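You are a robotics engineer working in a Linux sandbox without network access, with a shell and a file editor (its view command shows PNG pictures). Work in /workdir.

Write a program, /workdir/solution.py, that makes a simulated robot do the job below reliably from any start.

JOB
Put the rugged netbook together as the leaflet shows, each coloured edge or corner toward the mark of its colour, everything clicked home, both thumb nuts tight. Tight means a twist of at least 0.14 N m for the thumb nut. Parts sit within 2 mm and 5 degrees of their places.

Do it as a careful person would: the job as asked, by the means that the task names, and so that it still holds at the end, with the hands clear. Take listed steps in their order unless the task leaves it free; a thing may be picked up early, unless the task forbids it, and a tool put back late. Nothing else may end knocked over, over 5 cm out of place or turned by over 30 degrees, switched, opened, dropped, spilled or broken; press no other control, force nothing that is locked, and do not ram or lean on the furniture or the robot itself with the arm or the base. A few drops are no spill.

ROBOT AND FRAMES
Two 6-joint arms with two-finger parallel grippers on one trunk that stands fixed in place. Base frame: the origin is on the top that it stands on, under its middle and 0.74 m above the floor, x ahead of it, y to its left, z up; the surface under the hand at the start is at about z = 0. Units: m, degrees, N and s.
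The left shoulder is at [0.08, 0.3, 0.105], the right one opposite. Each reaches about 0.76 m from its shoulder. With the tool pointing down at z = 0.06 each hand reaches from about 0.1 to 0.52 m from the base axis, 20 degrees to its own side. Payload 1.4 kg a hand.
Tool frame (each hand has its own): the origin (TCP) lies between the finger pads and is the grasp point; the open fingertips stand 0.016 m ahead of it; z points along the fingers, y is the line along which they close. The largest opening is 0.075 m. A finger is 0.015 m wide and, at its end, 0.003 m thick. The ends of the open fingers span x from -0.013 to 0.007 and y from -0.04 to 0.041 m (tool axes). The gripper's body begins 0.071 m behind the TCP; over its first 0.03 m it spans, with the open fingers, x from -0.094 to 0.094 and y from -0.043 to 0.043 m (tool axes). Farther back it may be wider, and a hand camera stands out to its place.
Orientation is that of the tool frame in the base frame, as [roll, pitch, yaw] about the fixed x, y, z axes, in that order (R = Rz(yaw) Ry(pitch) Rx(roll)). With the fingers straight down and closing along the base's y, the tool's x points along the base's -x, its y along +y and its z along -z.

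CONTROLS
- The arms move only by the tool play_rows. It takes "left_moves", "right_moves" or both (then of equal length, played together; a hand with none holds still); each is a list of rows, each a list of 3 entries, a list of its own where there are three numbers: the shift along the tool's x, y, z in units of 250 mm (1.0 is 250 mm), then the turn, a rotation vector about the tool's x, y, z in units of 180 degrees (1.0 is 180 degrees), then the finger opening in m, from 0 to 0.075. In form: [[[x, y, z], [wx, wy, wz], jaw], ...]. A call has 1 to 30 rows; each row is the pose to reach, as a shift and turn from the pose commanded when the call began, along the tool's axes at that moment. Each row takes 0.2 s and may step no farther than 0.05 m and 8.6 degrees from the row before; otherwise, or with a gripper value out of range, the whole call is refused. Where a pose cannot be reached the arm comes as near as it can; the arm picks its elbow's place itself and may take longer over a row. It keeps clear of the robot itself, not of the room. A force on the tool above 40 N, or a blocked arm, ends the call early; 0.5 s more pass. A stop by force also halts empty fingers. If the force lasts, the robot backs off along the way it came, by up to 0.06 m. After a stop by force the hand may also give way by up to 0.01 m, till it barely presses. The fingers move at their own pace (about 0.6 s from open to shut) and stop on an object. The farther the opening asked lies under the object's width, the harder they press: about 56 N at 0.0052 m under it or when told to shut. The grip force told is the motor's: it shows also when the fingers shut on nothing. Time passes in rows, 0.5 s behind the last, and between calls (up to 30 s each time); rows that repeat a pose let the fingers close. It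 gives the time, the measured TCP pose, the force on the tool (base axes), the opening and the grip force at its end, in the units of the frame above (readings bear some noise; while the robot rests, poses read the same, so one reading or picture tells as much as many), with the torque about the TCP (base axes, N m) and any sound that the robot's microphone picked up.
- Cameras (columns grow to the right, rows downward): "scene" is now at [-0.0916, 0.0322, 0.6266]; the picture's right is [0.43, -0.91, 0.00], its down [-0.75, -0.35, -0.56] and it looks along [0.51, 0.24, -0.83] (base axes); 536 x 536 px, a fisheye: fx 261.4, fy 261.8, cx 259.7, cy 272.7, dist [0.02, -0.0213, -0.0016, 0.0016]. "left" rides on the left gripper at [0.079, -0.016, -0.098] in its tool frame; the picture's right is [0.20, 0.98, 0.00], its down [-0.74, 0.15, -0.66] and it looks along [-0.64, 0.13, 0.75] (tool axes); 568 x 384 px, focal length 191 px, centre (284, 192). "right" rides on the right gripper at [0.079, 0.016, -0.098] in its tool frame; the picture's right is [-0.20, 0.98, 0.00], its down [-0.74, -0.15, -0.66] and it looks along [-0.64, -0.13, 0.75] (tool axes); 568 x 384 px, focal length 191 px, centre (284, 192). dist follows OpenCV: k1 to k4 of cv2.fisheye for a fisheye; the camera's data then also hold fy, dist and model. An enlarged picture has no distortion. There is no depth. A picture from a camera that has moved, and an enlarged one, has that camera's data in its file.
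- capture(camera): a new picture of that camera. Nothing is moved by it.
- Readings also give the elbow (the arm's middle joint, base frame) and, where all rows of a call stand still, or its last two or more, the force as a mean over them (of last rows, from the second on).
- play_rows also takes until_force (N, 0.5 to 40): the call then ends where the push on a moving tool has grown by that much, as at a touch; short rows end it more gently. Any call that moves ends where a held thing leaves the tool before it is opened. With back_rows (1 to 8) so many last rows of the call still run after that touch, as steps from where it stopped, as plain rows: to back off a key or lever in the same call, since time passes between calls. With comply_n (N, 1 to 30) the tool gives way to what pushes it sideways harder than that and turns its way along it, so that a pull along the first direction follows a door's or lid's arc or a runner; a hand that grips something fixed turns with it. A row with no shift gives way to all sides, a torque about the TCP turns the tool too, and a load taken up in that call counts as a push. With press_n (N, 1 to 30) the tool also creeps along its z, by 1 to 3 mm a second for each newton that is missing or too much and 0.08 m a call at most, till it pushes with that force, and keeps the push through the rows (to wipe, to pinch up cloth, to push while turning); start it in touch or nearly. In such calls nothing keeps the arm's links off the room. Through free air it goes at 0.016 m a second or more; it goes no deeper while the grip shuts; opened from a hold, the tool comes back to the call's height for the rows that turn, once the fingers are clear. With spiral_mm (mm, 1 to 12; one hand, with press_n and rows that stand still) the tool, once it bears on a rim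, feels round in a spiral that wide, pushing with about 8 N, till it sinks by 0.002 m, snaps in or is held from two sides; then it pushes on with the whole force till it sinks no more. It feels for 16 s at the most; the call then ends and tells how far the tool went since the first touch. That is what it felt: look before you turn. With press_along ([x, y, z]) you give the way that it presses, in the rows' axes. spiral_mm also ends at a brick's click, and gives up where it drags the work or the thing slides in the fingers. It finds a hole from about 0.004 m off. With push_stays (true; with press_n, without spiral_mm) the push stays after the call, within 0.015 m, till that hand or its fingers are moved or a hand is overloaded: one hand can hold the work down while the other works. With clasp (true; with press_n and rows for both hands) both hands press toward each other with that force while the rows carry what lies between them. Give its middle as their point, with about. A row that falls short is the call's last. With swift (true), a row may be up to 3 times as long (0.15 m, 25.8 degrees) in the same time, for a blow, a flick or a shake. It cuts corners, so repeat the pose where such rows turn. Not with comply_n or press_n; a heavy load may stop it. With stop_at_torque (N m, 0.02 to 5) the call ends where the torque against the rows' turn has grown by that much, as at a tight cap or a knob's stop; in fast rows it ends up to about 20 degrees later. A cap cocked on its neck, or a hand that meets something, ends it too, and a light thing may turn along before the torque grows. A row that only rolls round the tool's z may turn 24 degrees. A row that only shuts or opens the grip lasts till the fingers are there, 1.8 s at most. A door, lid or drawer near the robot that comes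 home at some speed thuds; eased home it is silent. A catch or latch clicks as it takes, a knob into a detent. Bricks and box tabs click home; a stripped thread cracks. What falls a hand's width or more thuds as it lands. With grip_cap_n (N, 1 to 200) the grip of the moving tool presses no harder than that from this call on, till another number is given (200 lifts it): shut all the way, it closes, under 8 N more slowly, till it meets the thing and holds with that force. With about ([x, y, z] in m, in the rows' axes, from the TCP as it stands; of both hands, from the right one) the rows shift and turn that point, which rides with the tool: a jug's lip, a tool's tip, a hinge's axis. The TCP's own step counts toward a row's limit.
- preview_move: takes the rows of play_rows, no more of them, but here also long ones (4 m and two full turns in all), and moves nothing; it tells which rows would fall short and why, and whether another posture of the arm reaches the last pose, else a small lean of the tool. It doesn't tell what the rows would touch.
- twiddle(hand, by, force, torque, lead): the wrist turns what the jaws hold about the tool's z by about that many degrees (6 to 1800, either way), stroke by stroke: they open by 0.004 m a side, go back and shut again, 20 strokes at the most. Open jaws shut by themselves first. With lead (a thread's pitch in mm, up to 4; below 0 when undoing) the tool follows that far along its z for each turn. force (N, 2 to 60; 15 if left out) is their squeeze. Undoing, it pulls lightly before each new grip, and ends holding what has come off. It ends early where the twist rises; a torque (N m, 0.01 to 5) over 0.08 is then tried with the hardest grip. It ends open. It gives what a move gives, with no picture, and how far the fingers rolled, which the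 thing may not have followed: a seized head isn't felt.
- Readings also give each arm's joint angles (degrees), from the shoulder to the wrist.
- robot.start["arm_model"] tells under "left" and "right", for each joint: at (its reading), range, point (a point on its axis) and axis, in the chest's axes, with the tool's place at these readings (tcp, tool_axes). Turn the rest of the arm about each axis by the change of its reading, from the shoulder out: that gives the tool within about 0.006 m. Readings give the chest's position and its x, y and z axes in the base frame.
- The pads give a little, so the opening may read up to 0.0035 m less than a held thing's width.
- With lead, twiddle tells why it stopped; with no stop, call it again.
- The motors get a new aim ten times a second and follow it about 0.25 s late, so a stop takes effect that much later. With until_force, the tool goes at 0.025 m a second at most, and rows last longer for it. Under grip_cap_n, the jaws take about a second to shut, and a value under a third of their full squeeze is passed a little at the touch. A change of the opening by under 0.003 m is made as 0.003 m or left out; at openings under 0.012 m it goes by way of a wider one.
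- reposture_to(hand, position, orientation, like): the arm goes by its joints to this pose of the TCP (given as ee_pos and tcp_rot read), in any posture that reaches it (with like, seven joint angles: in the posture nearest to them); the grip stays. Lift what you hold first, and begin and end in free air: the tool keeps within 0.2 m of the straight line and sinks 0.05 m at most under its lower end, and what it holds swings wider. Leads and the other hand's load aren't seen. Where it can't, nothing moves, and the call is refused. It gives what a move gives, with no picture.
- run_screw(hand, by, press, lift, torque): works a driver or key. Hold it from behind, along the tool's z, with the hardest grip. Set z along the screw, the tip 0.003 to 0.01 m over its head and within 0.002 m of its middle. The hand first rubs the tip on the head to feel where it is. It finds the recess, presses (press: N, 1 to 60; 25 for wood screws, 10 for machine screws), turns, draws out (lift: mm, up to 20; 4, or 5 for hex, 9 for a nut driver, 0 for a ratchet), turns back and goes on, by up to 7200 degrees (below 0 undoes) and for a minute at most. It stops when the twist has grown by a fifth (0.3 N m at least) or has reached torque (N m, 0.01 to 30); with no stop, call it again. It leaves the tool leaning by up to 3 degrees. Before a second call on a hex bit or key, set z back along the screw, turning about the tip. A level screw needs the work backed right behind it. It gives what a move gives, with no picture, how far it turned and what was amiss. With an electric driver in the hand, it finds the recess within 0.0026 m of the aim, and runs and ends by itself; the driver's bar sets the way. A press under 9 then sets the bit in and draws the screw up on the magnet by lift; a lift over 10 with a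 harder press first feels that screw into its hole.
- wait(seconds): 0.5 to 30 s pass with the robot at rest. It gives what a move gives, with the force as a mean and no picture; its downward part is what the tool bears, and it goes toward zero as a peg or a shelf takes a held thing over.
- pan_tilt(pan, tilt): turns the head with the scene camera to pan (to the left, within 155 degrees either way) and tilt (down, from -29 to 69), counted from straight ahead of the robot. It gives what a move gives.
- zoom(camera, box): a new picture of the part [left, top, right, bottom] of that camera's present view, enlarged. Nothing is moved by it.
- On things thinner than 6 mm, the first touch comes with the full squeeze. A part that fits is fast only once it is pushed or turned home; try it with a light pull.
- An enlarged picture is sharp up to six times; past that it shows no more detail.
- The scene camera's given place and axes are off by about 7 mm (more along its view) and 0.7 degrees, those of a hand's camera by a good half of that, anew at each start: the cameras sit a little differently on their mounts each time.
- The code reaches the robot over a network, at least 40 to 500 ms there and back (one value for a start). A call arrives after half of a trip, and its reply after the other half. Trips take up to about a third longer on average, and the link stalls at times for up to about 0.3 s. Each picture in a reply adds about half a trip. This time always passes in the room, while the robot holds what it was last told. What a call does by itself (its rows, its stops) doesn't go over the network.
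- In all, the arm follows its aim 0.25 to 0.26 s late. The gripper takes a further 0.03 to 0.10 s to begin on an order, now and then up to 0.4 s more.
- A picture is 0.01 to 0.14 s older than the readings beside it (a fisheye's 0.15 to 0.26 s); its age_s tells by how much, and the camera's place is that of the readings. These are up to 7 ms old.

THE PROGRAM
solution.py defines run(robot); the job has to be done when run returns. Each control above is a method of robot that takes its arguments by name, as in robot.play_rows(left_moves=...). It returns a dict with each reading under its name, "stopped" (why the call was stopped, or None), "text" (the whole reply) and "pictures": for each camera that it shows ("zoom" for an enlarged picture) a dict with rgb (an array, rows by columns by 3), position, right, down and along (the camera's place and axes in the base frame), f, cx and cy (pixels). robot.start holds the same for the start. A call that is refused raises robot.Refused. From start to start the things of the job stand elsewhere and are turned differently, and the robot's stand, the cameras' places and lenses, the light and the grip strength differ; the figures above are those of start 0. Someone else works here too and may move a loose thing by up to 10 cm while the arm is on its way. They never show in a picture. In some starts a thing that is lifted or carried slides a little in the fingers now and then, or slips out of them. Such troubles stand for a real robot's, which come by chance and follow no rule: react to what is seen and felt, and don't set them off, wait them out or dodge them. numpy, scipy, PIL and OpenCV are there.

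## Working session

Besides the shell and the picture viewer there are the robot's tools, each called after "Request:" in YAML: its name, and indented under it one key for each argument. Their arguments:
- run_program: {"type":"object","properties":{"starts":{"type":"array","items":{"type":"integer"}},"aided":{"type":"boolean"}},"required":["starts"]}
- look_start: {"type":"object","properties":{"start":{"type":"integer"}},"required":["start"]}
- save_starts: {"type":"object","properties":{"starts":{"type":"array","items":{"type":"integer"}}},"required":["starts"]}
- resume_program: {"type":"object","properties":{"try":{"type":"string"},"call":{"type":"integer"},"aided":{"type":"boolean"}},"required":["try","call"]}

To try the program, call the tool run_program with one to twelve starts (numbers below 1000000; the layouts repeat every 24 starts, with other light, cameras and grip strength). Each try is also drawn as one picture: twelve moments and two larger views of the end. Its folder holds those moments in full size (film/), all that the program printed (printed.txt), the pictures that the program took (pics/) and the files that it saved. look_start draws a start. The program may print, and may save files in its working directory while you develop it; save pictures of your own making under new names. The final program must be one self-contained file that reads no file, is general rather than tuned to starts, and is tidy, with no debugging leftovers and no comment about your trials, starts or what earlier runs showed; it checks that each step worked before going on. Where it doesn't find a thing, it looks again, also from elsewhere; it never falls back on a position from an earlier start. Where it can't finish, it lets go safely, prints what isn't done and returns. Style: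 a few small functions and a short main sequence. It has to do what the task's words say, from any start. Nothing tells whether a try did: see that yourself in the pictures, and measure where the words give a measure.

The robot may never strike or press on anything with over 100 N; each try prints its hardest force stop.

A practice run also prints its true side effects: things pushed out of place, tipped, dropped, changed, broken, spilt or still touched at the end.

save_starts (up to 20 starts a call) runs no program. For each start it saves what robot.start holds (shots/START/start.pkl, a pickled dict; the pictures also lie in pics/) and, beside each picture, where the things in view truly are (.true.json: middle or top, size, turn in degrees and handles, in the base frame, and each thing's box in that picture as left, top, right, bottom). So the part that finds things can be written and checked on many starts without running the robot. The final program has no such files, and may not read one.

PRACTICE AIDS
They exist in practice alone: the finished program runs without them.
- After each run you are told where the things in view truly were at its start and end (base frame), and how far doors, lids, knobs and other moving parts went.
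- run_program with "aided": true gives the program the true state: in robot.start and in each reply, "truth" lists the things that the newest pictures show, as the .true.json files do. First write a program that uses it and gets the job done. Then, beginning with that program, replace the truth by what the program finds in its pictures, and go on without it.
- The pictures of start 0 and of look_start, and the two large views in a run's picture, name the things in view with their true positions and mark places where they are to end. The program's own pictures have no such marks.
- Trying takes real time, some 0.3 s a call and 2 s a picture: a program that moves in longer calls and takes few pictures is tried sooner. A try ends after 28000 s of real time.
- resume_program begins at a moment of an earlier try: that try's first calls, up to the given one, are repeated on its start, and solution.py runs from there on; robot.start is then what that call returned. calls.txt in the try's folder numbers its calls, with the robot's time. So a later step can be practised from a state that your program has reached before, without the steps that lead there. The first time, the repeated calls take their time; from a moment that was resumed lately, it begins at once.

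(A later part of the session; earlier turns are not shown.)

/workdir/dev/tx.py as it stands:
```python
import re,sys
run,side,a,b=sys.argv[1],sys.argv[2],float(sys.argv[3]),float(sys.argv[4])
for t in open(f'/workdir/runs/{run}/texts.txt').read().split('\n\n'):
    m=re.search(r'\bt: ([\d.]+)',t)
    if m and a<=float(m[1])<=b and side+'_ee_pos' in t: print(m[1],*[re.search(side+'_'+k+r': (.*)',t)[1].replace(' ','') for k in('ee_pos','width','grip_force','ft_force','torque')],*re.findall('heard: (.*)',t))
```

```bash
cd /workdir/dev; cat survey.py; cat shapes.py; cat t_choose.py; cat ed.py; cat build.py
```

```text
from scipy.optimize import least_squares
from plan import *


# ---------------------------------------------------------------- the state of the job

class Part:
    def __init__(self, kind, place):
        self.kind, self.shape, self.weight = kind, SHAPES[kind], KINDS[kind].weight
        self.place, self.seated = place, False


class Job:
    """The arms, the furniture, the netbook with what is in it so far, and the parts that are still loose."""

    def __init__(self, robot):
        self.robot, self.furniture, self.head = robot, [(STANDS, np.eye(4))], np.eye(4)
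        self.arms = [Arm(robot, side, self.furniture) for side in ('left', 'right')]
        self.netbook, self.built, self.mat, self.at_work = None, NETBOOK, None, None
        self.loose, self.todo, self.tried, self.last_seen = [], SEATS[:], [], None

    def things(self, but=None):
        """All that lies on the bench, as (shape, pose) pairs."""
        return [(self.built, self.netbook), *[(p.shape, p.place) for p in self.loose if p is not but]]

    def screens(self, but=None):
        """All that hides the mats, except the parts of one kind."""
        return [*self.furniture, (HULL, self.netbook), *[(p.shape, p.place) for p in self.loose if p.kind != but]]

    def clicked(self):
        return any(arm.clicked for arm in self.arms)

    def in_netbook(self, part):
        return HULL.gaps(apply(inv(self.netbook), part.place[None, :3, 3]) * [1, 1, 0])[0] < 0

    def lacking(self, kind):
        return sum(seat.kind == kind for seat in self.todo) - sum(part.kind == kind for part in self.loose)

    def use(self, arm):
        """Clears the way for this arm; for None, both arms are parked."""
        for other in self.arms:
            if other is not arm:
                other.park()
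        self.at_work = arm
        return arm

    def lose(self, part):
        self.loose.remove(part)
        self.last_seen = part.place[:3, 3] * [1, 1, 0] + 0.02 * UP

    def finish(self, seat, part):
        blocks = [(apply(seat.place, lower), apply(seat.place, upper), *rest) for lower, upper, *rest in part.shape.blocks]
        self.built = Shape(self.built.blocks + blocks, 2 * MM)
        self.loose.remove(part)
        log('DONE', seat.kind, len(self.todo) - 1)
        self.todo, self.tried, self.last_seen = [other for other in self.todo if other is not seat], [], None


def seen_from(view, things):
    return [*view.blind, *[(shape, inv(view.place) @ place) for shape, place in things]]


# ---------------------------------------------------------------- calibration

def find_fingers(arm):
    """Finds where the camera sits relative to the fingertips, unless an earlier picture has shown that clearly."""
    if arm.clarity < 0.93:
        view, guess = arm.look([arm.hand()[:3, 3] + 0.012 * UP], 0.04), inv(arm.told_mount)
        for shift in product((-8 * MM, -3 * MM, 3 * MM, 8 * MM), repeat=3):
            tips, share, _ = fit(view, fingers(arm.width), guess, spread(5, 0.4), [], (6, 4, 3, 2, 1, 0.6), guess @ pose(shift))
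            if share > arm.clarity:
                arm.mount, arm.clarity = inv(tips), share
        log('FINGERS', arm.clarity, arm.mount[:3, 3] * 1e3)


def viewpoints(arm, netbook, count):
    """Varied postures from which the camera overlooks the netbook."""
    found = []
    for x, y, yaw, lean in product(np.arange(0.18, 0.39, 0.04), np.arange(-0.24, 0.25, 0.04), range(-180, 180, 30), (0, -15)):
        hand = flat(x, netbook[1, 3] + y, 0.08, yaw) @ pose(rotation=turn([0, np.radians(lean), 0]))
        seen, angles = apply(inv(hand @ arm.mount), netbook[:3, 3]), arm.solve(hand)
        if (arm.chain.room(angles) > 3 and seen[2] > 0.85 * np.linalg.norm(seen) and arm.inward * hand[1, 3] < 0.1
                and arm.space(arm.balls(angles)) > 0.02):
            found.append((seen[2], angles))
    nearest = min(distance for distance, _ in found)
    found = np.array([angles for distance, angles in found if distance < nearest + 0.1])
    chosen = [found[np.abs(found - arm.ready).max(1).argmin()]]
    while len(chosen) < count:
        gaps = np.linalg.norm((found[:, None] - chosen) * [1, 1.5, 1.5, 2, 2, 0.6], axis=2).min(1)
        chosen.append(found[gaps.argmax()])
    return sorted(chosen, key=lambda angles: angles[5])


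def sight_netbook(job, view, radius, yaws):
    """Finds the netbook in a view whose place is known only roughly: its pose there, share and covariance."""
    for drop in (0, 0.012, -0.012):
        _, guess = search(view, job.built, inv(view.place) @ job.netbook @ flat(z=drop), radius, yaws, view.blind)
        found = fit(view, job.built, guess, spread(10, 3), view.blind, (10, 8, 6, 4, 2, 1, 1))
        if found[1] > 0.75:
            break
    log('sight', found[1])
    return found


def calibrate(job):
    """Looks at the netbook from several postures, and fits the joints' errors and the netbook's place to that."""
    sightings, rough = [], job.netbook
    for arm in job.arms:
        for angles in viewpoints(job.use(arm), rough, 4):
            arm.travel(angles)
            find_fingers(arm)
            found = sight_netbook(job, arm.look(), 0.05, range(-9, 10, 3))
            sightings += [(arm, arm.angles, *found)] * bool(found[1] > 0.65)
        if sum(sighting[0] is arm for sighting in sightings) < 2:
            raise Mishap(f"the {arm.side} camera doesn't see the netbook")

    def adopt(values):
        for arm, errors in zip(job.arms, values[3:].reshape(2, 2, 6)):
            arm.offsets, arm.gains = errors[0] * np.radians(1.5), 1 + errors[1] * 0.012
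        job.netbook = rough @ flat(*values[:2] * 0.012, 0, values[2])

    def misses(values):
        adopt(values)
        return np.concatenate([values, *[
            np.linalg.solve(np.linalg.cholesky(covariance + np.diag(spread(0.4, 0.12) ** 2)),
                            between(seen, inv(arm.hand(angles) @ arm.mount) @ job.netbook))
            for arm, angles, seen, _, covariance in sightings]])

    adopt(least_squares(misses, np.zeros(27), loss='soft_l1', f_scale=2, max_nfev=25).x)
    log('N', job.netbook[:3, 3] * 1e3, yaw_of(job.netbook), between(rough, job.netbook) * U)


# ---------------------------------------------------------------- surveying the bench

TILES = [(-53, 48), (-16, 42), (23, 43), (59, 48), (27, 69), (-25, 69)]


def head_look(job, pan, tilt, half=90):
    """An enlarged picture of the middle of the scene camera's view."""
    job.robot.pan_tilt(pan=float(pan), tilt=float(tilt))
    job.robot.wait(seconds=0.5)
    x, y = (job.robot.start['pictures']['scene'][key] for key in ('cx', 'cy'))
    view = View(*job.robot.zoom(camera='scene', box=[x - half, y - half, x + half, y + half])['pictures'].values())
    view.place, view.blind = view.told @ job.head, []
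    return view


def head_sighting(job, radius, yaws):
    """Aims the scene camera at the netbook; returns the view and the netbook's pose in it."""
    x, y, z = job.netbook[:3, 3] - [-0.08, 0, 0.63]
    view = head_look(job, np.degrees(np.arctan2(y, x)), np.degrees(np.arctan2(-z, np.hypot(x, y))), 60 + 300 * radius)
    seen, share, _ = sight_netbook(job, view, radius, yaws)
    if share < 0.5:
        raise Mishap("the netbook isn't seen")
    return view, seen


def find_netbook(job, radius):
    view, seen = head_sighting(job, radius, range(-32, 33, 4))
    found = view.place @ seen
    job.netbook = flat(*found[:2, 3], BOARD_HEIGHT, yaw_of(found))


def patches(grid, mask, rows, columns):
    """The grid's points in each sizeable patch that is left when the mask is opened by such a rectangle."""
    opened = cv2.morphologyEx(mask.astype(np.uint8), cv2.MORPH_OPEN, np.ones((rows, columns)), borderValue=0)
    labels = cv2.connectedComponents(opened)[1]
    found = [grid[labels == k] for k, size in enumerate(np.bincount(labels.ravel())) if k and size > 600]
    if not found:
        raise Mishap("the bench isn't made out")
    return found


def find_furniture(job, views):
    """Finds the bench's edges with what stands beyond them, the leaflet and the pink mat."""
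    grid = plane_grid(flat(0.42, 0.05), (0.46, 0.82), 4 * MM, 0)
    rgb, nearness = np.zeros(grid.shape, np.float32), np.zeros(grid.shape[:2])
    for view in views:
        points = apply(inv(view.place), grid)
        central = unit(points)[..., 2] * view.holds(view.pixels(points))
        better = central > nearness
        rgb[better], nearness[better] = view.colours(view.pixels(points))[better], central[better]
    found = cv2.medianBlur(balanced(rgb, nearness > 0), 5)
    blue, pink = near_hue(found, BLUE, 0.17) & (nearness > 0), near_hue(found, PINK, 0.14)
    bench = np.concatenate(patches(grid, blue, 5, 5))
    (_, right, _), (far, left, _) = np.percentile(bench, [0.05, 99.95], axis=0) / MM
    rest = ~blue & (grid[..., 0] < far * MM) & (grid[..., 1] > right * MM) & (grid[..., 1] < left * MM)
    sheet = max(patches(grid, rest, 81, 21), key=lambda points: points[:, 0].max())
    edge = sheet[sheet[:, 0] < sheet[:, 0].min() + 0.03]
    (x, y), _, yaw = cv2.minAreaRect(max(patches(grid, pink, 3, 3), key=len)[:, :2].astype(np.float32))
    job.mat = flat(x, y, 0, (yaw + 45) % 90 - 45)
    room = Shape([slab(*sides, -2, top, UNKNOWN, False) for *sides, top in [
        (-200, 1000, -1000, right - 20, 900), (far + 15, 1000, -1000, 1000, 900), (-200, 1000, left + 60, 1000, 300),
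        (-200, 1000, -1000, right, 3), (far, 1000, -1000, 1000, 3), (-200, 1000, left, 1000, 3), (-400, -60, -1000, 1000, 3)]])
    job.furniture[1:] = [(room, np.eye(4)), (LEAFLET, flat(sheet[:, 0].min(), edge[:, 1].mean()))]
    log('furniture', far, left, right, job.furniture[2][1][:2, 3] * 1e3, job.mat[:2, 3] * 1e3, yaw_of(job.mat))


def blots(view, hidden):
    """The middle, length and breadth of each patch on the bench that differs from the mats."""
    grid = plane_grid(inv(view.place) @ flat(0.36, 0.07), (0.42, 0.72), 2 * MM, 6 * MM)
    found, *_ = rectify(view, grid, seen_from(view, hidden))
    mask = cv2.morphologyEx((np.linalg.norm(found, axis=2) > 0.22).astype(np.uint8), cv2.MORPH_CLOSE, np.ones((2, 2)))
    for outline in cv2.findContours(mask, cv2.RETR_EXTERNAL, cv2.CHAIN_APPROX_SIMPLE)[0]:
        (column, row), sides, _ = cv2.minAreaRect(outline)
        middle = flat(0.36, 0.07) @ flat(*(np.array([column, row]) - np.array(grid.shape[1::-1]) // 2) * 2 * MM)
        sharp = np.linalg.norm((middle - view.place)[:3, 3]) / view.f < 1.8 * MM
        if cv2.contourArea(outline) > 15 and min(sides) > 3 and sharp:
            yield middle, np.sort(sides) * 2 * MM


def identify(job, view, kind, middle, radius, hidden):
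    """Fits a part of this kind near the middle of a blot; returns it with a rating, which is 0 where it doesn't fit."""
    shape, others, (turns, _, perch, *_) = SHAPES[kind], seen_from(view, hidden), KINDS[kind]
    on_mat = PINK_MAT.gaps(apply(inv(job.mat), middle[None, :3, 3]))[0] < MM
    guess = inv(view.place) @ middle @ flat(z=perch * MM if on_mat else 0)
    radius += np.linalg.norm(shape.corners.min(0)[:2] + shape.corners.max(0)[:2]) / 2
    _, guess = search(view, shape, guess, radius, range(0, 360 // turns if turns < 3 else 1, 10), others)
    place, share, _ = fit(view, shape, guess, spread((5, 5, 0.1), (0.1, 0.1, 5)), others, (6, 4, 3, 2))
    alike, _ = search(view, shape, place, 2 * MM, [0], others)
    log('cand', kind, float(alike), share, (view.place @ place)[:2, 3] * 1e3, yaw_of(view.place @ place))
    rating = alike + share / 2 - 0.2 * (perch == 0 if on_mat else perch > 5)
    return rating * (alike > 0.6 and share > 0.45), Part(kind, view.place @ place)


def find_parts(job, views):
    """Adds the lacking parts that the views show on the bench: first those that lie free, then those that don't."""
    for free in (True, False):
        hidden, found = job.screens(), []
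        wanted = {kind: np.sort(np.ptp(SHAPES[kind].corners, axis=0)[:2]) for kind in SHAPES if job.lacking(kind) > 0}
        for view in views if wanted else []:
            for middle, sides in blots(view, hidden):
                nearness = [unit(apply(inv(other.place), middle[:3, 3]))[2] for other in (view, *views)]
                for kind, size in wanted.items():
                    fitting = (sides > 0.7 * size).all() and (sides < 1.1 * size + 0.018).all()
                    if fitting and nearness[0] > max(nearness) - 0.02 if free else (sides > 0.4 * size).all():
                        found.append(identify(job, view, kind, middle, abs(sides[1] - size[1]) / 2 + 0.012, hidden))
        for rating, part in sorted(found, key=lambda pair: -pair[0]):
            taken = any(ball_gap(np.r_[part.place[:3, 3], 0.02 if other.kind == part.kind else 0.008][None],
                                 [(other.shape, other.place)]) < 0 for other in job.loose)
            if rating > 1.08 and job.lacking(part.kind) > 0 and not taken:
                job.loose.append(part)
                log('found', part.kind, rating, part.place[:3, 3] * 1e3, yaw_of(part.place))


def outlook(arm, target):
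    """The posture that gives the hand's camera the best sight of a point on the bench, or None."""
    hands = [arm.base @ flat(yaw=bearing) @ flat(distance, 0, 0.11, twist) @ pose(rotation=turn([0, np.radians(lean), 0]))
             for bearing, distance, twist, lean in product(range(-84, 85, 12), (0.22, 0.29, 0.36), range(-90, 91, 30),
                                                           (0, -15, -30))]
    seen = np.array([apply(inv(hand @ arm.mount), target) for hand in hands])
    for k in np.argsort(np.linalg.norm(unit(seen) - [0, -0.3, 0.95], axis=1) + 2 * np.abs(seen[:, 2] - 0.25))[:300]:
        angles, eye = arm.solve(hands[k]), (hands[k] @ arm.mount)[:3, 3]
        sight = np.c_[np.linspace(eye, target + 0.01 * UP, 30), np.zeros(30)]
        if arm.chain.room(angles) > 3 and arm.space(np.r_[arm.balls(angles), sight]) > 5 * MM:
            if arm.route(arm.ready, angles)[0] > 5 * MM:
                return angles


def sweep(job):
    """Goes over the bench with the hands' cameras while parts are lacking, beginning where the head sees least."""
    targets = [(0.14, 0.56), *apply(job.furniture[2][1], [[0.1, 0.28, 0], [0.1, -0.28, 0]])[:, :2], (0.14, -0.4),
               (0.4, 0.56), (0.22, 0.36), (0.46, 0.25), (0.46, 0), (0.5, -0.3), (0.28, -0.18), (0.14, 0.05)]
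    for x, y in targets:
        if any(job.lacking(kind) > 0 for kind in SHAPES):
            arm, target = job.arms[int(y < 0)], np.array([x, y, 0])
            arm.jaw, arm.drift = WIDE, np.eye(4)
            if (angles := outlook(arm, target)) is not None:
                job.use(arm).travel(angles)
                view = arm.look([target], 0.18)
                find_parts(job, [view])
                log('sweep', x, y, [kind for kind in SHAPES if job.lacking(kind)])
                show('sweep', view, seen_from(view, job.things()[1:]))
from vis import *


# ---------------------------------------------------------------- the netbook and its parts
# The netbook's frame lies on the middle of the mainboard, with y toward the battery bay. Each part's frame lies
# under its middle (the heat sink's under its plate), turned as the part sits in the netbook.

BOARD, GREEN, DARK, BLACK, GREY = (38, 72, 50), (40, 90, 55), (40, 40, 42), (15, 15, 15), (76, 77, 81)
WHITE, CREAM, STEEL, COPPER, TAN = (190, 190, 188), (160, 157, 145), (130, 130, 130), (150, 85, 40), (160, 135, 85)
YELLOW, ORANGE, RED, NAVY, PURPLE = (175, 145, 35), (195, 95, 25), (160, 30, 35), (35, 62, 115), (62, 40, 95)
RIM, FLOOR = 14.8, -20.6
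BOARD_HEIGHT = 23.5 * MM
STUDS = [(36, 68.5), (36, -68.5)]
PEGS = [(-137, -66.5), (-137, 117.4), (137, -66.5), (137, 117.4)]


def holes(places, width, top, colour=BLACK):
    return [disc(x, y, width, top, top + 0.05, colour) for x, y in places]


def brackets(x, y, width, depth, leg):
    """The four corner brackets round a seat."""
    corners = [(x + i * (width / 2 + 3), y + j * (depth / 2 + 3), i, j) for i, j in product((1, -1), repeat=2)]
    return [slab(*sorted([u, u - i * a]), *sorted([v, v - j * b]), 0, 4.7, DARK, False)
            for u, v, i, j in corners for a, b in ((leg + 2.5, 2.5), (2.5, leg + 2.5))]


def pins(x, y, dx, dy, top):
    return [box(x + k * dx, y + k * dy, 2.6, 2.6, 0, top, STEEL, False) for k in (1, -1)]


NETBOOK = Shape([
    slab(-127, 127, -80, 80, FLOOR, 0, BOARD, False), slab(-103.5, 103.5, 83.25, 132.65, FLOOR, -3, GREY),
    slab(-149.4, -122.2, -82.4, 132.65, FLOOR, RIM, GREY), slab(122.2, 149.4, -82.4, 132.65, FLOOR, RIM, GREY),
    slab(-122.2, 122.2, -82.4, -77.65, FLOOR, RIM, GREY), slab(-122.2, 122.2, 77.6, 83.25, FLOOR, RIM, GREY),
    slab(-122.2, -103.5, 83.25, 132.65, FLOOR, RIM, GREY), slab(103.5, 122.2, 83.25, 132.65, FLOOR, RIM, GREY),
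    slab(126, 146.15, -4.6, 55.65, RIM, RIM + 0.15, WHITE), slab(46.85, 79.05, 78.55, 83.75, RIM, RIM + 0.3, ORANGE),
    box(-16.05, 45.5, 32.9, 32.9, 0, 2, TAN), prism([[-45.15, 63.3], [-33.75, 74.65], [-45.15, 74.65]], 0, 0.2, WHITE),
    box(80, 50.55, 34.15, 5, 0, 0.55, ORANGE), box(105.55, 65.5, 6, 10, 0, 0.55, RED), disc(33, 38.5, 16, 0, 2.45, DARK),
    box(-4.05, 11.7, 56, 4, 0, 2, YELLOW), box(-4.05, -1.45, 60, 22.2, 0, 1.95, DARK),
    box(-4.05, -32.35, 56, 4, 0, 2, YELLOW), box(-4.05, -45.5, 60, 22.2, 0, 1.95, DARK),
    box(-80.1, -13.95, 20, 4, 0, 2, YELLOW), box(-80.1, -26.5, 23.9, 21.1, 0, 1.95, DARK),
    *[box(x, y, side, side, 0, 0.9, DARK)
      for x, y, side in [(-95, 65.5, 9.9), (60, 61.5, 8.9), (-50.1, -22.5, 7.9), (42, -14.5, 11.9)]],
    *[disc(x, y, 12, 0, 15, GREY) for x, y in STUDS], *[disc(x, y, 5, 15, 25, (160,) * 3) for x, y in STUDS],
    *[disc(x, y, 6.85, RIM, 18.4, (55,) * 3) for x, y in PEGS],
    *brackets(-16.05, 45.5, 35, 35, 4.1), *brackets(-4.05, -1.5, 67.6, 30, 5), *brackets(-4.05, -45.5, 67.6, 30, 5),
    *brackets(-80.1, -26.5, 30, 26.8, 4), *brackets(80, 9.5, 54, 78.5, 9.8), *brackets(92, 65.5, 14, 16, 2.5),
    *[box(33 + i * 8.7, 38.5 + j * 8.7, 5, 5, 0, 6.2, DARK, False) for i, j in product((1, -1), repeat=2)],
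    *pins(-77.9, 19.5, 21, 21, 7), *pins(-16.05, 45.5, 24, 14, 14.4), *pins(-78, -55.5, 24, 0, 8),
    *pins(78, -55.5, 24, 0, 8)], 2 * MM)

HULL = Shape([slab(-151, 151, -84, 134, FLOOR, RIM + 1, UNKNOWN, False)])

SHAPES = {
    'fan': Shape([box(0, 0, 50, 50, 0, 10.7, DARK), disc(0, 0, 18.2, 10.7, 11, STEEL),
                  *holes([(21, 21), (-21, -21)], 4.2, 10.7)], MM),
    'processor': Shape([box(0, 0, 35, 35, 0, 1.8, GREEN), box(0, 0, 24, 24, 1.8, 3, STEEL),
                        prism([[-17.1, 7.3], [-7.3, 17.1], [-17.1, 17.1]], 1.8, 1.95, WHITE)], MM),
    'heat sink': Shape([box(0, 0, 60.4, 40.2, 0, 3, COPPER), *holes([(24, 14), (-24, -14)], 3.8, 3),
                        slab(-5, 15, -3.8, 3.8, 3, 6, COPPER, False), slab(-102.7, -24, 8.3, 15.85, 3, 6, COPPER),
                        slab(-102.7, -95.2, -3.5, 8.3, 3, 6, COPPER), slab(-102.8, -89.9, -50, -3.5, -2.3, 8, COPPER)]),
    'clip': Shape([box(0, 0, 65.8, 10.8, 0, 2.5, BLUE, False), box(0, 0, 65.8, 10.8, 2.5, 2.6, STEEL),
                   *holes([(27.8, 0), (-27.8, 0)], 3.9, 2.6, BLUE)], MM),
    'coin cell': Shape([disc(0, 0, 20, 0, 3.1, BLUE, False), disc(0, 0, 20, 3.1, 3.2, STEEL)], MM),
    'wireless card': Shape([box(0, 0, 30, 26.9, 0, 1.3, PURPLE), slab(-13.1, 13.1, 9.1, 13.4, 1.3, 1.45, YELLOW),
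                            box(0, -2, 24, 18, 1.3, 3.2, STEEL), box(0, -2, 20.1, 13.1, 3.2, 3.3, WHITE)], MM),
    'memory': Shape([box(0, 0, 67.8, 29.9, 1.1, 2.5, NAVY), slab(-31.3, 31.3, 11.05, 14.85, 2.5, 2.65, YELLOW),
                     *[box(x, -1.7, 11.1, 14.1, 2.5, 3.9, DARK) for x in (-22.2, -8.05, 8.05, 22.2)],
                     box(-15.1, -1.7, 24.3, 10.3, 3.9, 4, WHITE)], MM),
    'speaker': Shape([box(0, 0, 56, 15.8, 0, 12, DARK), disc(0, 0, 29, 12, 12.2, STEEL, depth=11.2),
                      *holes([(24, 0), (-24, 0)], 4.1, 12)], MM),
    'inlet': Shape([box(0, 0, 13.6, 15.75, 0, 12, CREAM), slab(2.65, 6.75, -7.2, 7.2, 12, 12.1, RED)], 0.7 * MM),
    'disk': Shape([box(0, 0, 54, 78.3, 0, 8.4, BLUE, False), box(0, 0, 54, 78.3, 8.4, 8.5, STEEL),
                   slab(-22.1, 22.1, -28.4, 11.8, 8.5, 8.6, WHITE), slab(-20, 20, 36.15, 39, 8.5, 8.8, ORANGE)]),
    'cover': Shape([box(0, 0, 250, 164.2, 0, 2, GREY), box(0, 0, 129, 13, 2, 12, GREY, False),
                    slab(-78.4, -22, -58.2, -31.9, 2, 2.1, WHITE), *holes(STUDS, 6.5, 2, BLUE),
                    *[box(-80.2, 29 + 5 * k, 40, 2.2, 2, 2.1, DARK, abs(k) == 3) for k in range(-3, 4)]], 2 * MM),
    'nut': Shape([disc(0, 0, 19.65, 0, 9, BLUE, False), disc(0, 0, 19.65, 9, 9.1, STEEL),
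                  *holes([(0, 0)], 5.65, 9.1, (40, 55, 70))], MM),
    'battery': Shape([box(0, 0, 206, 47.4, 0, 20, DARK), slab(-81, -20.7, -12.8, -4.9, 20, 20.1, WHITE),
                      slab(47.5, 80.9, -24, -21.2, 1, 20.3, ORANGE)], 2 * MM),
    'foot': Shape([disc(0, 0, 18, 0, 11.5, ORANGE), disc(0, 0, 15, 11.5, 13, ORANGE, False)], MM),
}

# What else stands about: the leaflet from the middle of its lower edge, the pink mat from its middle, and the robot's
# own mast and arm bases, and the room that the arms have to leave round that mast.
LEAFLET = Shape([block(oblong(-5, 200, -213, 213), oblong(128, 150, -213, 213), 0, 270, UNKNOWN, False)])
PINK_MAT = Shape([box(0, 0, 212, 238, 0, 4, PINK, False)])
STANDS = Shape([disc(-8, 0, 112, 0, 12, UNKNOWN, False),
                block(oblong(-60, 34, -42, 42), oblong(-160, -50, -42, 42), 0, 400, UNKNOWN, False),
                *[disc(60, y, 100, 0, 170, UNKNOWN, False) for y in (300, -300)],
                *[box(60, y, 84, 220, 0, 2, UNKNOWN, False) for y in (300, -300)]])
MAST_ROOM = Shape([block(oblong(-60, 50, -56, 56), oblong(-160, 0, -56, 56), 0, 400, UNKNOWN, False)])


@lru_cache(200)
def fingers(width):
    """Both fingers in the hand's frame at this opening (m)."""
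    levels = [(0, 6, -0.15, 2.93), (26.3, 29.3, 0.75, 7.54), (66, 64.2, 3.34, 24.3)]
    blocks = []
    for side in (1, -1):
        rings = [oblong(-6, back, *sorted(side * (width / MM / 2 + np.array(faces)))) for _, back, *faces in levels]
        blocks += [block(rings[k], rings[k + 1], levels[k][0], levels[k + 1][0], (60, 60, 60)) for k in (0, 1)]
    return Shape(blocks, MM)
from off import *
import sys
for run in sys.argv[1:]:
    job,V=offjob(run); t=time.time(); line=[]
    for seat in SEATS:
        s=seat.kind[:4]+':'; t1=time.time()
        try:
            if job.lacking(seat.kind)>0 and not any(p.kind==seat.kind for p in job.loose): raise Mishap('lack')
            for hop in range(4):
                a,b,part=choose(job,seat); part.place=b.hand@inv(b.grasp)
                s+=f'{a.arm.side[0]}{a.strain:.0f}+{b.strain:.0f}'
                if job.in_netbook(part): break
                s+='>'
            if seat.kind=='nut': arm,hands=stroke_for(job,job.netbook@seat.place); s+='/%d'%(7*len(hands))
            else:
                h=pushing_hold(job,part,job.netbook@seat.place,[])
                if KINDS[seat.kind].proud: s+='/%s%.0f'%(h.arm.side[0],h.arm.strength(h.arm.solve(h.hand)))
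        except Mishap as e:
            s+='LACK' if 'lack' in str(e) else 'NONE'; part=next((p for p in job.loose if p.kind==seat.kind),None)
            if part is None: part=Part(seat.kind,np.eye(4)); job.loose.append(part)
        line.append(s+("(%.0fs)"%(time.time()-t1) if time.time()-t1>15 else "")); job.finish(seat,part); os.environ.get("V") and print(line[-1],flush=True)
    print(run,' '.join(line),'%.0fs'%(time.time()-t),flush=True)
def sub(path, old, new):
    path='/workdir/dev/'+path; s=open(path).read()
    assert s.count(old)==1,(path,old[:70],s.count(old))
    open(path,'w').write(s.replace(old,new))
def span(path, first, nxt, new):
    path='/workdir/dev/'+path; s=open(path).read(); a=s.index(first); b=s.index(nxt,a+1) if nxt else len(s)
    open(path,'w').write(s[:a]+new+s[b:])
"""Joins the development modules into one file: build.py final|logged OUT."""
import re,sys,ast
mode,out=sys.argv[1:3]
HEAD='''"""Puts the rugged netbook together.

Every thing on the bench is modelled from convex blocks and located by fitting its edges to the pictures. The arms are
calibrated against the netbook. Then each part is taken, measured between the fingers, set into its seat, made fast
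and checked, in the leaflet's order; a step that goes wrong is cleared up and begun anew.
"""
'''
text=''
for name in 'vis shapes arm plan survey work main'.split():
    s=open(f'/workdir/dev/{name}.py').read()
    if name=='vis': s=s.replace('from scipy.spatial','from scipy.optimize import least_squares\nfrom scipy.spatial')
    else: s=re.sub(r'^from .* import .*\n','',s,flags=re.M)
    text+=s.strip('\n')+'\n\n\n'
if mode=='final':
    text=''.join(l for l in text.splitlines(True) if not re.match(r'\s*(log|show)\(',l) and not l.rstrip().endswith('#D'))
    assert not re.search(r'\b(show\(|(?<!np\.)log\(|U\b)',text)
else:
    text+='''import sys; sys.path.insert(0,'/workdir/dev')
import devlog,shapes
from devlog import log,show,U
devlog.S['on']=True; shapes.SHAPES=SHAPES
def run(robot):
    job=Job(robot)
    if persist(job,3,prepare):
        while job.todo:
            if not persist(job,8,fill,job.todo[0]):
                log('GAVEUP',job.todo[0].kind); print('GAVEUP',job.todo[0].kind); persist(job,1,let_go)
                job.todo=job.todo[1:]; job.loose=[p for p in job.loose if not job.in_netbook(p)]; job.tried,job.last_seen=[],None
    persist(job,3,let_go); log('END')
'''
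text=HEAD+text.rstrip('\n')+'\n'
tree=ast.parse(text); open(out,'w').write(text)
print(len(text.splitlines()),'lines; longest',max(map(len,text.splitlines())))
for f in ast.walk(tree):
    if isinstance(f,ast.FunctionDef):
        st={n.id for n in ast.walk(f) if isinstance(n,ast.Name) and isinstance(n.ctx,ast.Store)}|{a.arg for a in f.args.args}
        ld={n.id for n in ast.walk(f) if isinstance(n,ast.Name) and isinstance(n.ctx,ast.Load)}
        if mode=='final' and st-ld-{'_','self'}: print('unused in',f.name,st-ld-{'_','self'})
        if mode=='final' and len(re.findall(r'\b'+f.name+r'\b',text))<2 and f.name not in('run',): print('never called',f.name)
```

```bash
cd /workdir/dev; cat sm.sh; cat off.py; grep -n "trim" ../runs/028_start17/log.txt | awk '{print}' | cut -c1-110 | sed -n 1,40p
```

```text
#!/bin/bash
# summary of a run's log: usage sm.sh run [from_t] [to_t]
awk -v a=${2:-0} -v b=${3:-99999} '{split($1,p,"/"); if (p[1]+0>=a && p[1]+0<=b) print}' /workdir/runs/$1/log.txt | grep -E " (${P:-=====|DONE|MISHAP|SEATED|RUMMAGED|FINGERS|N|END|NUT|laid}) ?" | grep -v " move " | cut -c1-${W:-150}
from main import *
from tools import draw
import json,glob,re,pickle,os,sys
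from PIL import Image
np.set_printoptions(precision=2,suppress=True,linewidth=200)
def pic(path):
    d=json.load(open(path[:-4]+'.json')); d['rgb']=np.array(Image.open(path).convert('RGB')); return d
_c={}
def rawpath(run,ov):
    if run not in _c: _c[run]={f:cv2.resize(cv2.imread(f)[::-1,::-1],(71,48),interpolation=cv2.INTER_AREA).mean(2).ravel() for f in glob.glob(f'/workdir/runs/{run}/pics/*.png')}
    o=cv2.resize(cv2.imread(glob.glob(f'/workdir/runs/{run}/ov/{ov:03d}_*.jpg')[0]),(71,48),interpolation=cv2.INTER_AREA).astype(float).mean(2).ravel()
    return max(_c[run],key=lambda f:np.corrcoef(_c[run][f]**.6,o)[0,1])
def netbook(run):
    w=[float(x) for x in re.findall(r'-?\d+\.?\d*',[l for l in open(f'/workdir/runs/{run}/log.txt') if ' N [' in l][0].split(' N ')[1])]
    return flat(w[0]*MM,w[1]*MM,w[2]*MM,w[3])
def view_net(run,ov):
    v=View(pic(rawpath(run,ov))); v.blind=[]; N=netbook(run)
    best=max((fit(v,NETBOOK,inv(v.told)@N,spread(15,4),[],(10,8,6,4,2,1,1),inv(v.told)@N@flat(x,y,z)) for x,y,z in product((-.012,0,.012),(-.012,0,.012),(-.006,.006))),key=lambda f:f[1])
    return v,fit(v,NETBOOK,best[0],spread(15,4),[],(1,1,.6,.6))[0],best[1]
import truth,devlog,time
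def offjob(run):
    st=int(run.split('start')[-1]); job=Job(truth.Fake(st%24)); job.netbook=netbook(run); V=[]
    for rgb,f,c,told,place in pickle.load(open(f'/workdir/runs/{run}/views.pkl','rb')):
        v=View.__new__(View); v.rgb,v.f,v.centre,v.told,v.place,v.blind=rgb.astype(np.float32),f,c,told,place,[]; v.size=np.array(rgb.shape[1::-1]); V.append(v)
    find_furniture(job,V); job.loose=[]
    for l in open(f'/workdir/runs/{run}/log.txt'):
        if ' PREPARED' in l or ' direct ' in l: break
        m=re.search(r' found ([a-z ]+) [\d.]+ \[(.*)\] (.*)',l)
        if m: job.loose.append(Part(m[1],flat(*np.array(m[2].split(),float)*MM,float(m[3]))))
    return job,V
207:200/277 trim [ 0.    0.   -3.27] -0.17
260:261/358 trim [ 0.   0.  -1.7] 1.10
262:263/360 trim [ 1.19 -1.66  1.1 ] 0.11
396:406/592 trim [ 0.    0.   -1.18] -1.97
398:408/593 trim [-0.41 -0.24 -1.97] -2.07
400:410/595 trim [-0.41 -0.14 -2.07] -2.13
402:412/596 trim [-0.31 -0.07 -2.13] -2.20
404:414/597 trim [-0.27  0.03 -2.2 ] -2.28
608:790/1060 trim [ 0.    0.   -1.12] -2.03
610:792/1062 trim [ 0.01  0.12 -2.03] -2.13
612:794/1064 trim [-0.1   0.65 -2.13] -2.11
614:796/1066 trim [-0.13  0.65 -2.11] -2.11
616:798/1067 trim [-0.33  0.55 -2.11] -2.01
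643:838/1113 trim [0.   0.   2.22] -2.05
645:840/1115 trim [-0.54  0.95 -2.05] 1.52
647:841/1117 trim [ 0.11 -1.05  1.52] -6.15
649:843/1119 trim [-1.82  2.97 -6.15] -3.26
651:845/1120 trim [-1.8   0.03 -3.26] 1.02
721:913/1222 trim [ 0.    0.   -5.49] -2.99
723:915/1224 trim [ 0.58  0.11 -2.99] 1.18
725:917/1226 trim [ 1.19 -1.53  1.18] 0.01
797:1005/1365 trim [ 0.    0.   -2.09] -1.58
799:1006/1366 trim [-0.42  0.14 -1.58] 1.87
801:1009/1368 trim [ 0.12 -2.04  1.87] 1.59
803:1010/1369 trim [-0.1  -1.81  1.59] 0.69
882:1092/1491 trim [0.   0.   3.47] -4.19
884:1093/1492 trim [-0.37  1.45 -4.19] -5.29
886:1095/1494 trim [-0.87  2.53 -5.29] -3.89
888:1097/1495 trim [-0.54  1.13 -3.89] -7.77
890:1099/1497 trim [-1.28  2.35 -7.77] -9.08
926:1178/1602 trim [ 0.    0.   -0.91] -0.00
1069:1358/1849 trim [ 0.    0.   -1.89] -0.58
1489:1935/2873 trim [0.   0.   1.59] -0.11
1504:1968/2941 trim [0.   0.   1.22] 0.71
1519:2001/3011 trim [0.   0.   1.09] 0.59
1534:2035/3085 trim [0.  0.  1.6] -0.20
1579:2101/3179 trim [ 0.    0.   -1.21] 0.28
1638:2204/3347 trim [ 0.    0.   -0.85] -0.44
1653:2238/3414 trim [ 0.    0.   -1.42] 0.07
1668:2272/3479 trim [ 0.   0.  -0.9] 0.40
```

```bash
cd /workdir/dev; sed -n 878,893p ../runs/028_start17/log.txt | cut -c1-330; echo; sed -n 392,406p ../runs/028_start17/log.txt | cut -c1-330; echo; sed -n 640,652p ../runs/028_start17/log.txt | cut -c1-330
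```

```text
1088/1487 move left 1 [-65.63, 55.53, 26.84, -88.33, 5.59, 58.92] [0.0, 0.0, 0.0, -0.29, 0.0, 0.0] [0.01, -0.14, 0.27, -0.15, -0.08, -0.08] [0.0, 0.0, 0.0, -1.0, 0.0, 0.0] [0.35, 1.23, 0.96, 0.68, 0.94, 0.77] [0.0, 0.21, -0.95, 0.32, -0.03, 0.01]
1088/1487 align 2 [ 0.05  0.27 -0.    0.22 -0.07 -0.06] above 9.61
1090/1489 move left 0 [-65.64, 56.73, 26.57, -88.18, 5.67, 59.0] [0.0, 1.05, 0.0, 0.0, 0.0, 0.0] [0.04, -1.49, 1.78, -0.85, -0.02, -0.02] [0.0, 1.0, 0.0, 0.0, 0.0, 0.0] [0.35, 1.23, 0.96, 0.71, 0.94, 0.77] [0.0, 0.21, -0.95, 0.29, -0.03, 0.01]
1092/1491 move left 1 [-65.69, 58.21, 23.88, -86.63, 5.69, 59.02] [0.0, 0.0, -0.91, 0.7, 0.0, 0.0] [0.03, 0.04, 0.79, -0.45, -0.0, 0.03] [0.0, 0.0, -1.0, 1.0, 0.0, 0.0] [0.35, 1.23, 0.96, 0.71, 0.94, 0.77] [0.0, 0.21, -0.95, 0.29, -0.03, 0.01]
1092/1491 trim [0.   0.   3.47] -4.19
1093/1492 move left 1 [-65.72, 58.17, 23.9, -86.44, 5.69, 58.99] [0.0, 0.0, 0.81, -0.27, 0.0, 0.0] [-0.03, 0.01, 1.04, -0.19, 0.07, 0.06] [0.0, 0.0, 1.0, -1.0, 0.0, 0.0] [0.35, 1.23, 0.96, 0.71, 0.94, 0.77] [0.0, 0.21, -0.95, 0.29, -0.03, 0.01]
1093/1492 trim [-0.37  1.45 -4.19] -5.29
1095/1494 move left 1 [-65.69, 58.16, 23.67, -86.25, 5.62, 58.93] [0.0, 0.0, 0.8, 0.0, 0.0, 0.0] [-0.02, -0.19, 0.85, -0.3, -0.03, -0.03] [0.0, 0.0, 1.0, 0.0, 0.0, 0.0] [0.35, 1.23, 0.96, 0.71, 0.94, 0.77] [0.0, 0.21, -0.95, 0.29, -0.03, 0.01]
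1095/1494 trim [-0.87  2.53 -5.29] -3.89
1097/1495 move left 1 [-65.67, 58.35, 23.8, -86.27, 5.65, 58.96] [0.0, 0.0, 0.98, -0.31, 0.0, 0.0] [-0.03, -0.01, 1.9, -0.78, 0.03, -0.02] [0.0, 0.0, 1.0, -1.0, 0.0, 0.0] [0.35, 1.23, 0.96, 0.71, 0.94, 0.77] [0.0, 0.21, -0.95, 0.29, -0.03, 0.01]
1097/1495 trim [-0.54  1.13 -3.89] -7.77
1099/1497 move left 1 [-65.64, 58.37, 22.88, -85.49, 5.62, 58.98] [0.0, 0.0, 0.98, 0.0, 0.0, 0.0] [-0.05, 0.09, 1.1, -0.35, 0.04, 0.03] [0.0, 0.0, 1.0, 0.0, 0.0, 0.0] [0.35, 1.23, 0.96, 0.71, 0.94, 0.77] [0.0, 0.21, -0.95, 0.29, -0.03, 0.01]
1099/1497 trim [-1.28  2.35 -7.77] -9.08
1100/1498 gripped [ 3.52 -4.58 12.68 -0.95 -0.29  0.19] 0.00 67.80 42.80
1100/1498 MISHAP the fingers didn't close on the memory as they should
1105/1502 move left 0 [-65.64, 54.02, 21.91, -84.67, 5.58, 59.02] [0.0, -4.07, 0.78, 0.27, -0.11, 0.0] [0.01, -0.01, -0.59, -0.21, 0.04, 0.06] [0.0, -1.0, 1.0, 1.0, -1.0, 0.0] [0.35, 1.23, 0.96, 0.71, 0.94, 0.77] [0.0, 0.0, 0.0, 0.0, 0.0, 0.0]

402/589 move right 1 [-0.22, 25.1, 81.66, -127.0, 24.91, 57.32] [-0.3, -1.48, 2.8, -4.3, 0.27, 0.0] [-0.08, -0.18, 0.19, -0.26, 0.1, 0.01] [-1.0, -1.0, 1.0, -1.0, 1.0, 0.0] [0.41, 1.14, 0.9, 0.75, 0.94, 0.77] [-0.16, -0.24, -0.15, -0.2, 0.17, 0.18]
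402/589 align 1 [ 0.32 -0.34 -0.    0.07 -0.21  0.03] above 15.37
405/591 move right 0 [-0.14, 27.32, 81.47, -126.74, 24.81, 57.31] [0.0, 2.04, 0.0, 0.0, 0.0, 0.0] [-0.05, 0.19, -0.27, 0.28, 0.07, 0.07] [0.0, 1.0, 0.0, 0.0, 0.0, 0.0] [0.42, 1.16, 0.93, 0.79, 0.95, 0.77] [-0.17, -0.27, -0.12, -0.24, 0.18, 0.18]
406/592 move right 1 [-0.09, 27.13, 82.16, -127.43, 24.74, 57.24] [0.0, 0.0, 0.42, -0.41, 0.0, 0.0] [0.02, -0.02, 0.62, -0.58, -0.12, -0.09] [0.0, 0.0, 1.0, -1.0, 0.0, 0.0] [0.42, 1.16, 0.93, 0.79, 0.95, 0.77] [-0.17, -0.27, -0.12, -0.24, 0.18, 0.18]
406/592 trim [ 0.    0.   -1.18] -1.97
408/593 move right 1 [-0.11, 27.15, 82.15, -127.4, 24.86, 57.33] [0.0, 0.0, 0.6, -0.55, 0.0, 0.0] [0.01, 0.01, 0.62, -0.58, -0.0, -0.01] [0.0, 0.0, 1.0, -1.0, 0.0, 0.0] [0.42, 1.16, 0.93, 0.79, 0.95, 0.77] [-0.17, -0.27, -0.12, -0.24, 0.18, 0.18]
408/593 trim [-0.41 -0.24 -1.97] -2.07
410/595 move right 1 [-0.12, 27.14, 82.33, -127.41, 24.87, 57.35] [0.0, 0.0, 0.8, -0.59, 0.0, 0.0] [0.03, 0.31, 0.28, -0.03, -0.05, 0.04] [0.0, 0.0, 1.0, -1.0, 0.0, 0.0] [0.42, 1.16, 0.93, 0.79, 0.95, 0.77] [-0.17, -0.27, -0.12, -0.24, 0.18, 0.18]
410/595 trim [-0.41 -0.14 -2.07] -2.13
412/596 move right 1 [-0.15, 26.83, 82.88, -128.02, 24.92, 57.31] [0.0, 0.0, 0.82, -0.64, 0.0, 0.0] [0.02, 0.18, 0.53, -0.33, -0.01, -0.01] [0.0, 0.0, 1.0, -1.0, 0.0, 0.0] [0.42, 1.16, 0.93, 0.79, 0.95, 0.77] [-0.17, -0.27, -0.12, -0.24, 0.18, 0.18]
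412/596 trim [-0.31 -0.07 -2.13] -2.20
414/597 move right 1 [-0.17, 26.65, 83.19, -128.36, 24.93, 57.32] [0.0, 0.0, 0.85, -0.68, 0.0, 0.0] [0.03, 0.09, 0.7, -0.48, -0.04, 0.04] [0.0, 0.0, 1.0, -1.0, 0.0, 0.0] [0.42, 1.16, 0.93, 0.79, 0.95, 0.77] [-0.17, -0.27, -0.12, -0.24, 0.18, 0.18]
414/597 trim [-0.27  0.03 -2.2 ] -2.28
416/599 gripped [ 1.22  3.28  1.67  0.14 -0.55 -0.18] 39.00 40.20 56.00
418/602 move right 0 [-0.21, 25.28, 79.65, -123.07, 25.44, 57.13] [0.0, -1.3, -2.84, 4.17, 0.0, 0.0] [-0.16, -0.22, -0.02, 0.05, -0.01, -0.05] [0.0, -1.0, -1.0, 1.0, 0.0, 0.0] [0.42, 1.16, 0.93, 0.79, 0.95, 0.77] [0.0, -0.3, -0.21, -0.32, 0.24, 0.01]

834/1108 align 1 [ 0.24  0.39 -0.   -0.93 -0.06  0.07] above 10.53
836/1111 move left 0 [-76.15, 40.18, 56.93, -116.5, 1.09, -2.95] [0.0, 1.19, 0.0, 0.0, 0.0, 0.0] [0.13, -0.44, 0.06, -0.04, 0.11, -0.0] [0.0, 1.0, 0.0, 0.0, 0.0, 0.0] [0.32, 1.27, 0.93, 0.75, 0.99, 0.75] [0.0, -0.29, 0.18, -0.19, 0.01, 0.0]
838/1113 move left 1 [-76.28, 40.61, 56.24, -115.88, 0.99, -2.95] [0.0, 0.0, -0.63, 0.59, 0.0, 0.0] [-0.0, 0.1, 0.15, -0.09, -0.09, -0.0] [0.0, 0.0, -1.0, 1.0, 0.0, 0.0] [0.32, 1.27, 0.93, 0.75, 0.99, 0.75] [0.0, -0.29, 0.18, -0.19, 0.01, 0.0]
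838/1113 trim [0.   0.   2.22] -2.05
840/1115 move left 1 [-76.28, 40.52, 56.64, -116.04, 1.08, -2.95] [0.0, 0.0, 0.55, -0.25, 0.0, 0.0] [-0.01, -0.03, -0.16, 0.08, 0.08, 0.02] [0.0, 0.0, 1.0, -1.0, 0.0, 0.0] [0.32, 1.27, 0.93, 0.75, 0.99, 0.75] [0.0, -0.29, 0.18, -0.19, 0.01, 0.0]
840/1115 trim [-0.54  0.95 -2.05] 1.52
841/1117 move left 1 [-76.27, 40.55, 56.36, -116.0, 0.99, -2.97] [0.0, 0.0, -0.43, 0.12, 0.0, 0.0] [-0.13, 0.01, 1.19, -0.71, 0.05, 0.01] [0.0, 0.0, -1.0, 1.0, 0.0, 0.0] [0.32, 1.27, 0.93, 0.75, 0.99, 0.75] [0.0, -0.29, 0.18, -0.19, 0.01, 0.0]
841/1117 trim [ 0.11 -1.05  1.52] -6.15
843/1119 move left 1 [-76.14, 40.54, 55.85, -115.16, 0.94, -2.98] [0.0, 0.0, 0.68, 0.12, 0.0, 0.0] [-0.07, -0.02, 0.14, 0.08, -0.04, -0.02] [0.0, 0.0, 1.0, 1.0, 0.0, 0.0] [0.32, 1.27, 0.93, 0.75, 0.99, 0.75] [0.0, -0.29, 0.18, -0.19, 0.01, 0.0]
843/1119 trim [-1.82  2.97 -6.15] -3.26
845/1120 move left 1 [-76.07, 40.56, 56.5, -115.89, 0.98, -2.96] [0.0, 0.0, 0.8, -0.65, 0.0, 0.0] [0.0, 0.08, -0.31, 0.27, -0.01, -0.0] [0.0, 0.0, 1.0, -1.0, 0.0, 0.0] [0.32, 1.27, 0.93, 0.75, 0.99, 0.75] [0.0, -0.29, 0.18, -0.19, 0.01, 0.0]
845/1120 trim [-1.8   0.03 -3.26] 1.02
846/1122 gripped [-0.97 -0.34 -0.54  0.08  1.31 -0.06] 18.20 20.00 55.40
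```

```bash
cd /workdir/dev; sed -n 858,880p ../runs/028_start17/log.txt | cut -c1-260; python3 tx.py 028_start17 left 1084 1096 | cut -c1-200
```

```text
1065/1464 PUSHED 1.33 [-1.03  0.26  0.66 -0.14  0.06 -0.02] True
1066/1466 move left 0 [-39.63, -8.24, 113.82, -106.61, 0.6, -55.18] [0.0, -0.84, -2.14, 2.99, 0.0, 0.0] [-0.04, 0.12, -0.19, -0.03, -0.17, -0.05] [0.0, -1.0, -1.0, 1.0, 0.0, 0.0] [0.36, 1.24, 0.93, 0.78, 0.98, 0.76] [0.0, 0.0, 0.0, 0.0, 0.0, 0.0]
1068/1468 move left 0 [-39.59, -9.04, 111.76, -103.64, 0.77, -55.12] [0.0, -0.69, -2.24, 2.94, 0.0, 0.0] [-0.15, -0.21, 0.11, -0.19, 0.09, 0.15] [0.0, -1.0, -1.0, 1.0, 0.0, 0.0] [0.36, 1.24, 0.93, 0.78, 0.98, 0.76] [0.0, 0.0, 0.0, 0.0, 0.0, 0.0]
1068/1468 DONE memory 13
1068/1469 direct memory 55 18 7.94
1068/1469 ===== memory left 67.80 strain 3.95 3.98 lean 5.00
1068/1469 route 75.78 28
1078/1477 move left 1 [-64.85, 54.95, 23.72, -84.1, 5.3, 58.09] [-25.41, 63.79, -87.93, 19.34, 4.62, 113.36] [-0.08, -0.16, -1.54, 0.65, -0.23, 0.09] [-1.0, 1.0, 1.0, -1.0, 1.0, 1.0] [0.36, 1.24, 0.93, 0.78, 0.98, 0.76] [0.0, 0.0, 0.0, 0.0, 0.0, 0.0]
1078/1478 search memory 0.03 0.89
1078/1478 locate memory 0.92 [ 6.65 -1.06  7.    0.57 -0.65  0.46] [ 237.58 -154.16   19.  ]
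1078 TRUE memory [ 245. -147.   14.] -92.0 tilt 0 [0.012, 0.016] mine [ 237.6 -154.2   19. ]
1078/1478 pic 47 locate
1081/1480 move left 1 [-65.41, 55.44, 23.53, -85.12, 5.5, 59.11] [-0.69, 0.24, -1.52, -0.53, 0.0, 1.13] [-0.07, 0.11, -1.19, 0.67, -0.05, 0.08] [-1.0, 1.0, -1.0, -1.0, 0.0, 1.0] [0.36, 1.24, 0.93, 0.78, 0.98, 0.76] [0.0, 0.0, 0.0, 0.0, 0.0, 0.0]
1081/1481 locate memory 0.86 [ 0.54 -1.38  0.28  0.3  -0.31 -0.39] [ 236.17 -154.64   19.27]
1081 TRUE memory [ 245. -147.   14.] -92.0 tilt 0 [0.012, 0.016] mine [ 236.2 -154.6   19.3]
1081/1481 pic 48 locate
1084/1484 move left 1 [-65.68, 58.0, 21.81, -84.4, 5.82, 59.07] [-0.31, 2.84, -3.19, 1.55, 0.27, 0.0] [0.09, 0.23, -0.24, -0.04, -0.22, -0.01] [-1.0, 1.0, -1.0, 1.0, 1.0, 0.0] [0.37, 1.25, 0.97, 0.73, 0.98, 0.77] [-0.01, 0.02, -0.56, 0.27, 0.0, 0.01]
1084/1484 align 0 [ 1.23 -2.51 -0.   -1.46 -0.42 -0.03] above 11.86
1086/1485 move left 1 [-65.77, 56.01, 26.03, -87.75, 5.82, 58.97] [0.0, -1.76, 3.98, -3.39, -0.22, -0.11] [-0.14, 0.48, -0.81, 0.29, 0.24, 0.05] [0.0, -1.0, 1.0, -1.0, -1.0, -1.0] [0.35, 1.28, 1.0, 0.73, 0.94, 0.77] [0.0, 0.05, -0.59, 0.27, -0.03, 0.01]
1086/1485 align 1 [ 0.81 -1.09 -0.    0.   -0.25  0.01] above 9.62
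1088/1487 move left 1 [-65.63, 55.53, 26.84, -88.33, 5.59, 58.92] [0.0, 0.0, 0.0, -0.29, 0.0, 0.0] [0.01, -0.14, 0.27, -0.15, -0.08, -0.08] [0.0, 0.0, 0.0, -1.0, 0.0, 0.0] [0.35, 1.23, 0.96, 0.68, 0.94, 0.77] [0.0, 0.21, -0.95, 0.32, -0.03, 0.01]
1088/1487 align 2 [ 0.05  0.27 -0.    0.22 -0.07 -0.06] above 9.61
1090/1489 move left 0 [-65.64, 56.73, 26.57, -88.18, 5.67, 59.0] [0.0, 1.05, 0.0, 0.0, 0.0, 0.0] [0.04, -1.49, 1.78, -0.85, -0.02, -0.02] [0.0, 1.0, 0.0, 0.0, 0.0, 0.0] [0.35, 1.23, 0.96, 0.71, 0.94, 0.77] [0.0, 0.21, -0.95, 0.29, -0.03, 0.01]
1084.2 [0.2419,-0.1536,0.046] 0.075 0.1 [0.8,1.2,-1.1] [-0.02,0.02,-0.01]
1085.8 [0.2422,-0.1544,0.0437] 0.075 0.1 [-2.0,2.2,-1.2] [0.02,0.0,0.0]
1087.6 [0.2429,-0.1557,0.0437] 0.075 0.1 [-1.7,3.7,-1.7] [0.0,0.03,0.0]
1089.7 [0.2426,-0.1558,0.0306] 0.075 0.1 [-3.6,9.4,-2.1] [-0.03,0.01,0.02]
1091.6 [0.2429,-0.1571,0.0383] 0.075 0.1 [-1.4,5.1,-1.3] [-0.01,-0.03,-0.02]
1093.3 [0.2434,-0.1581,0.0394] 0.075 0.0 [-0.8,3.8,-1.4] [-0.04,-0.02,0.06]
1095.0 [0.2431,-0.1568,0.038] 0.075 0.0 [-2.1,6.6,-1.9] [-0.05,0.01,0.01]
```

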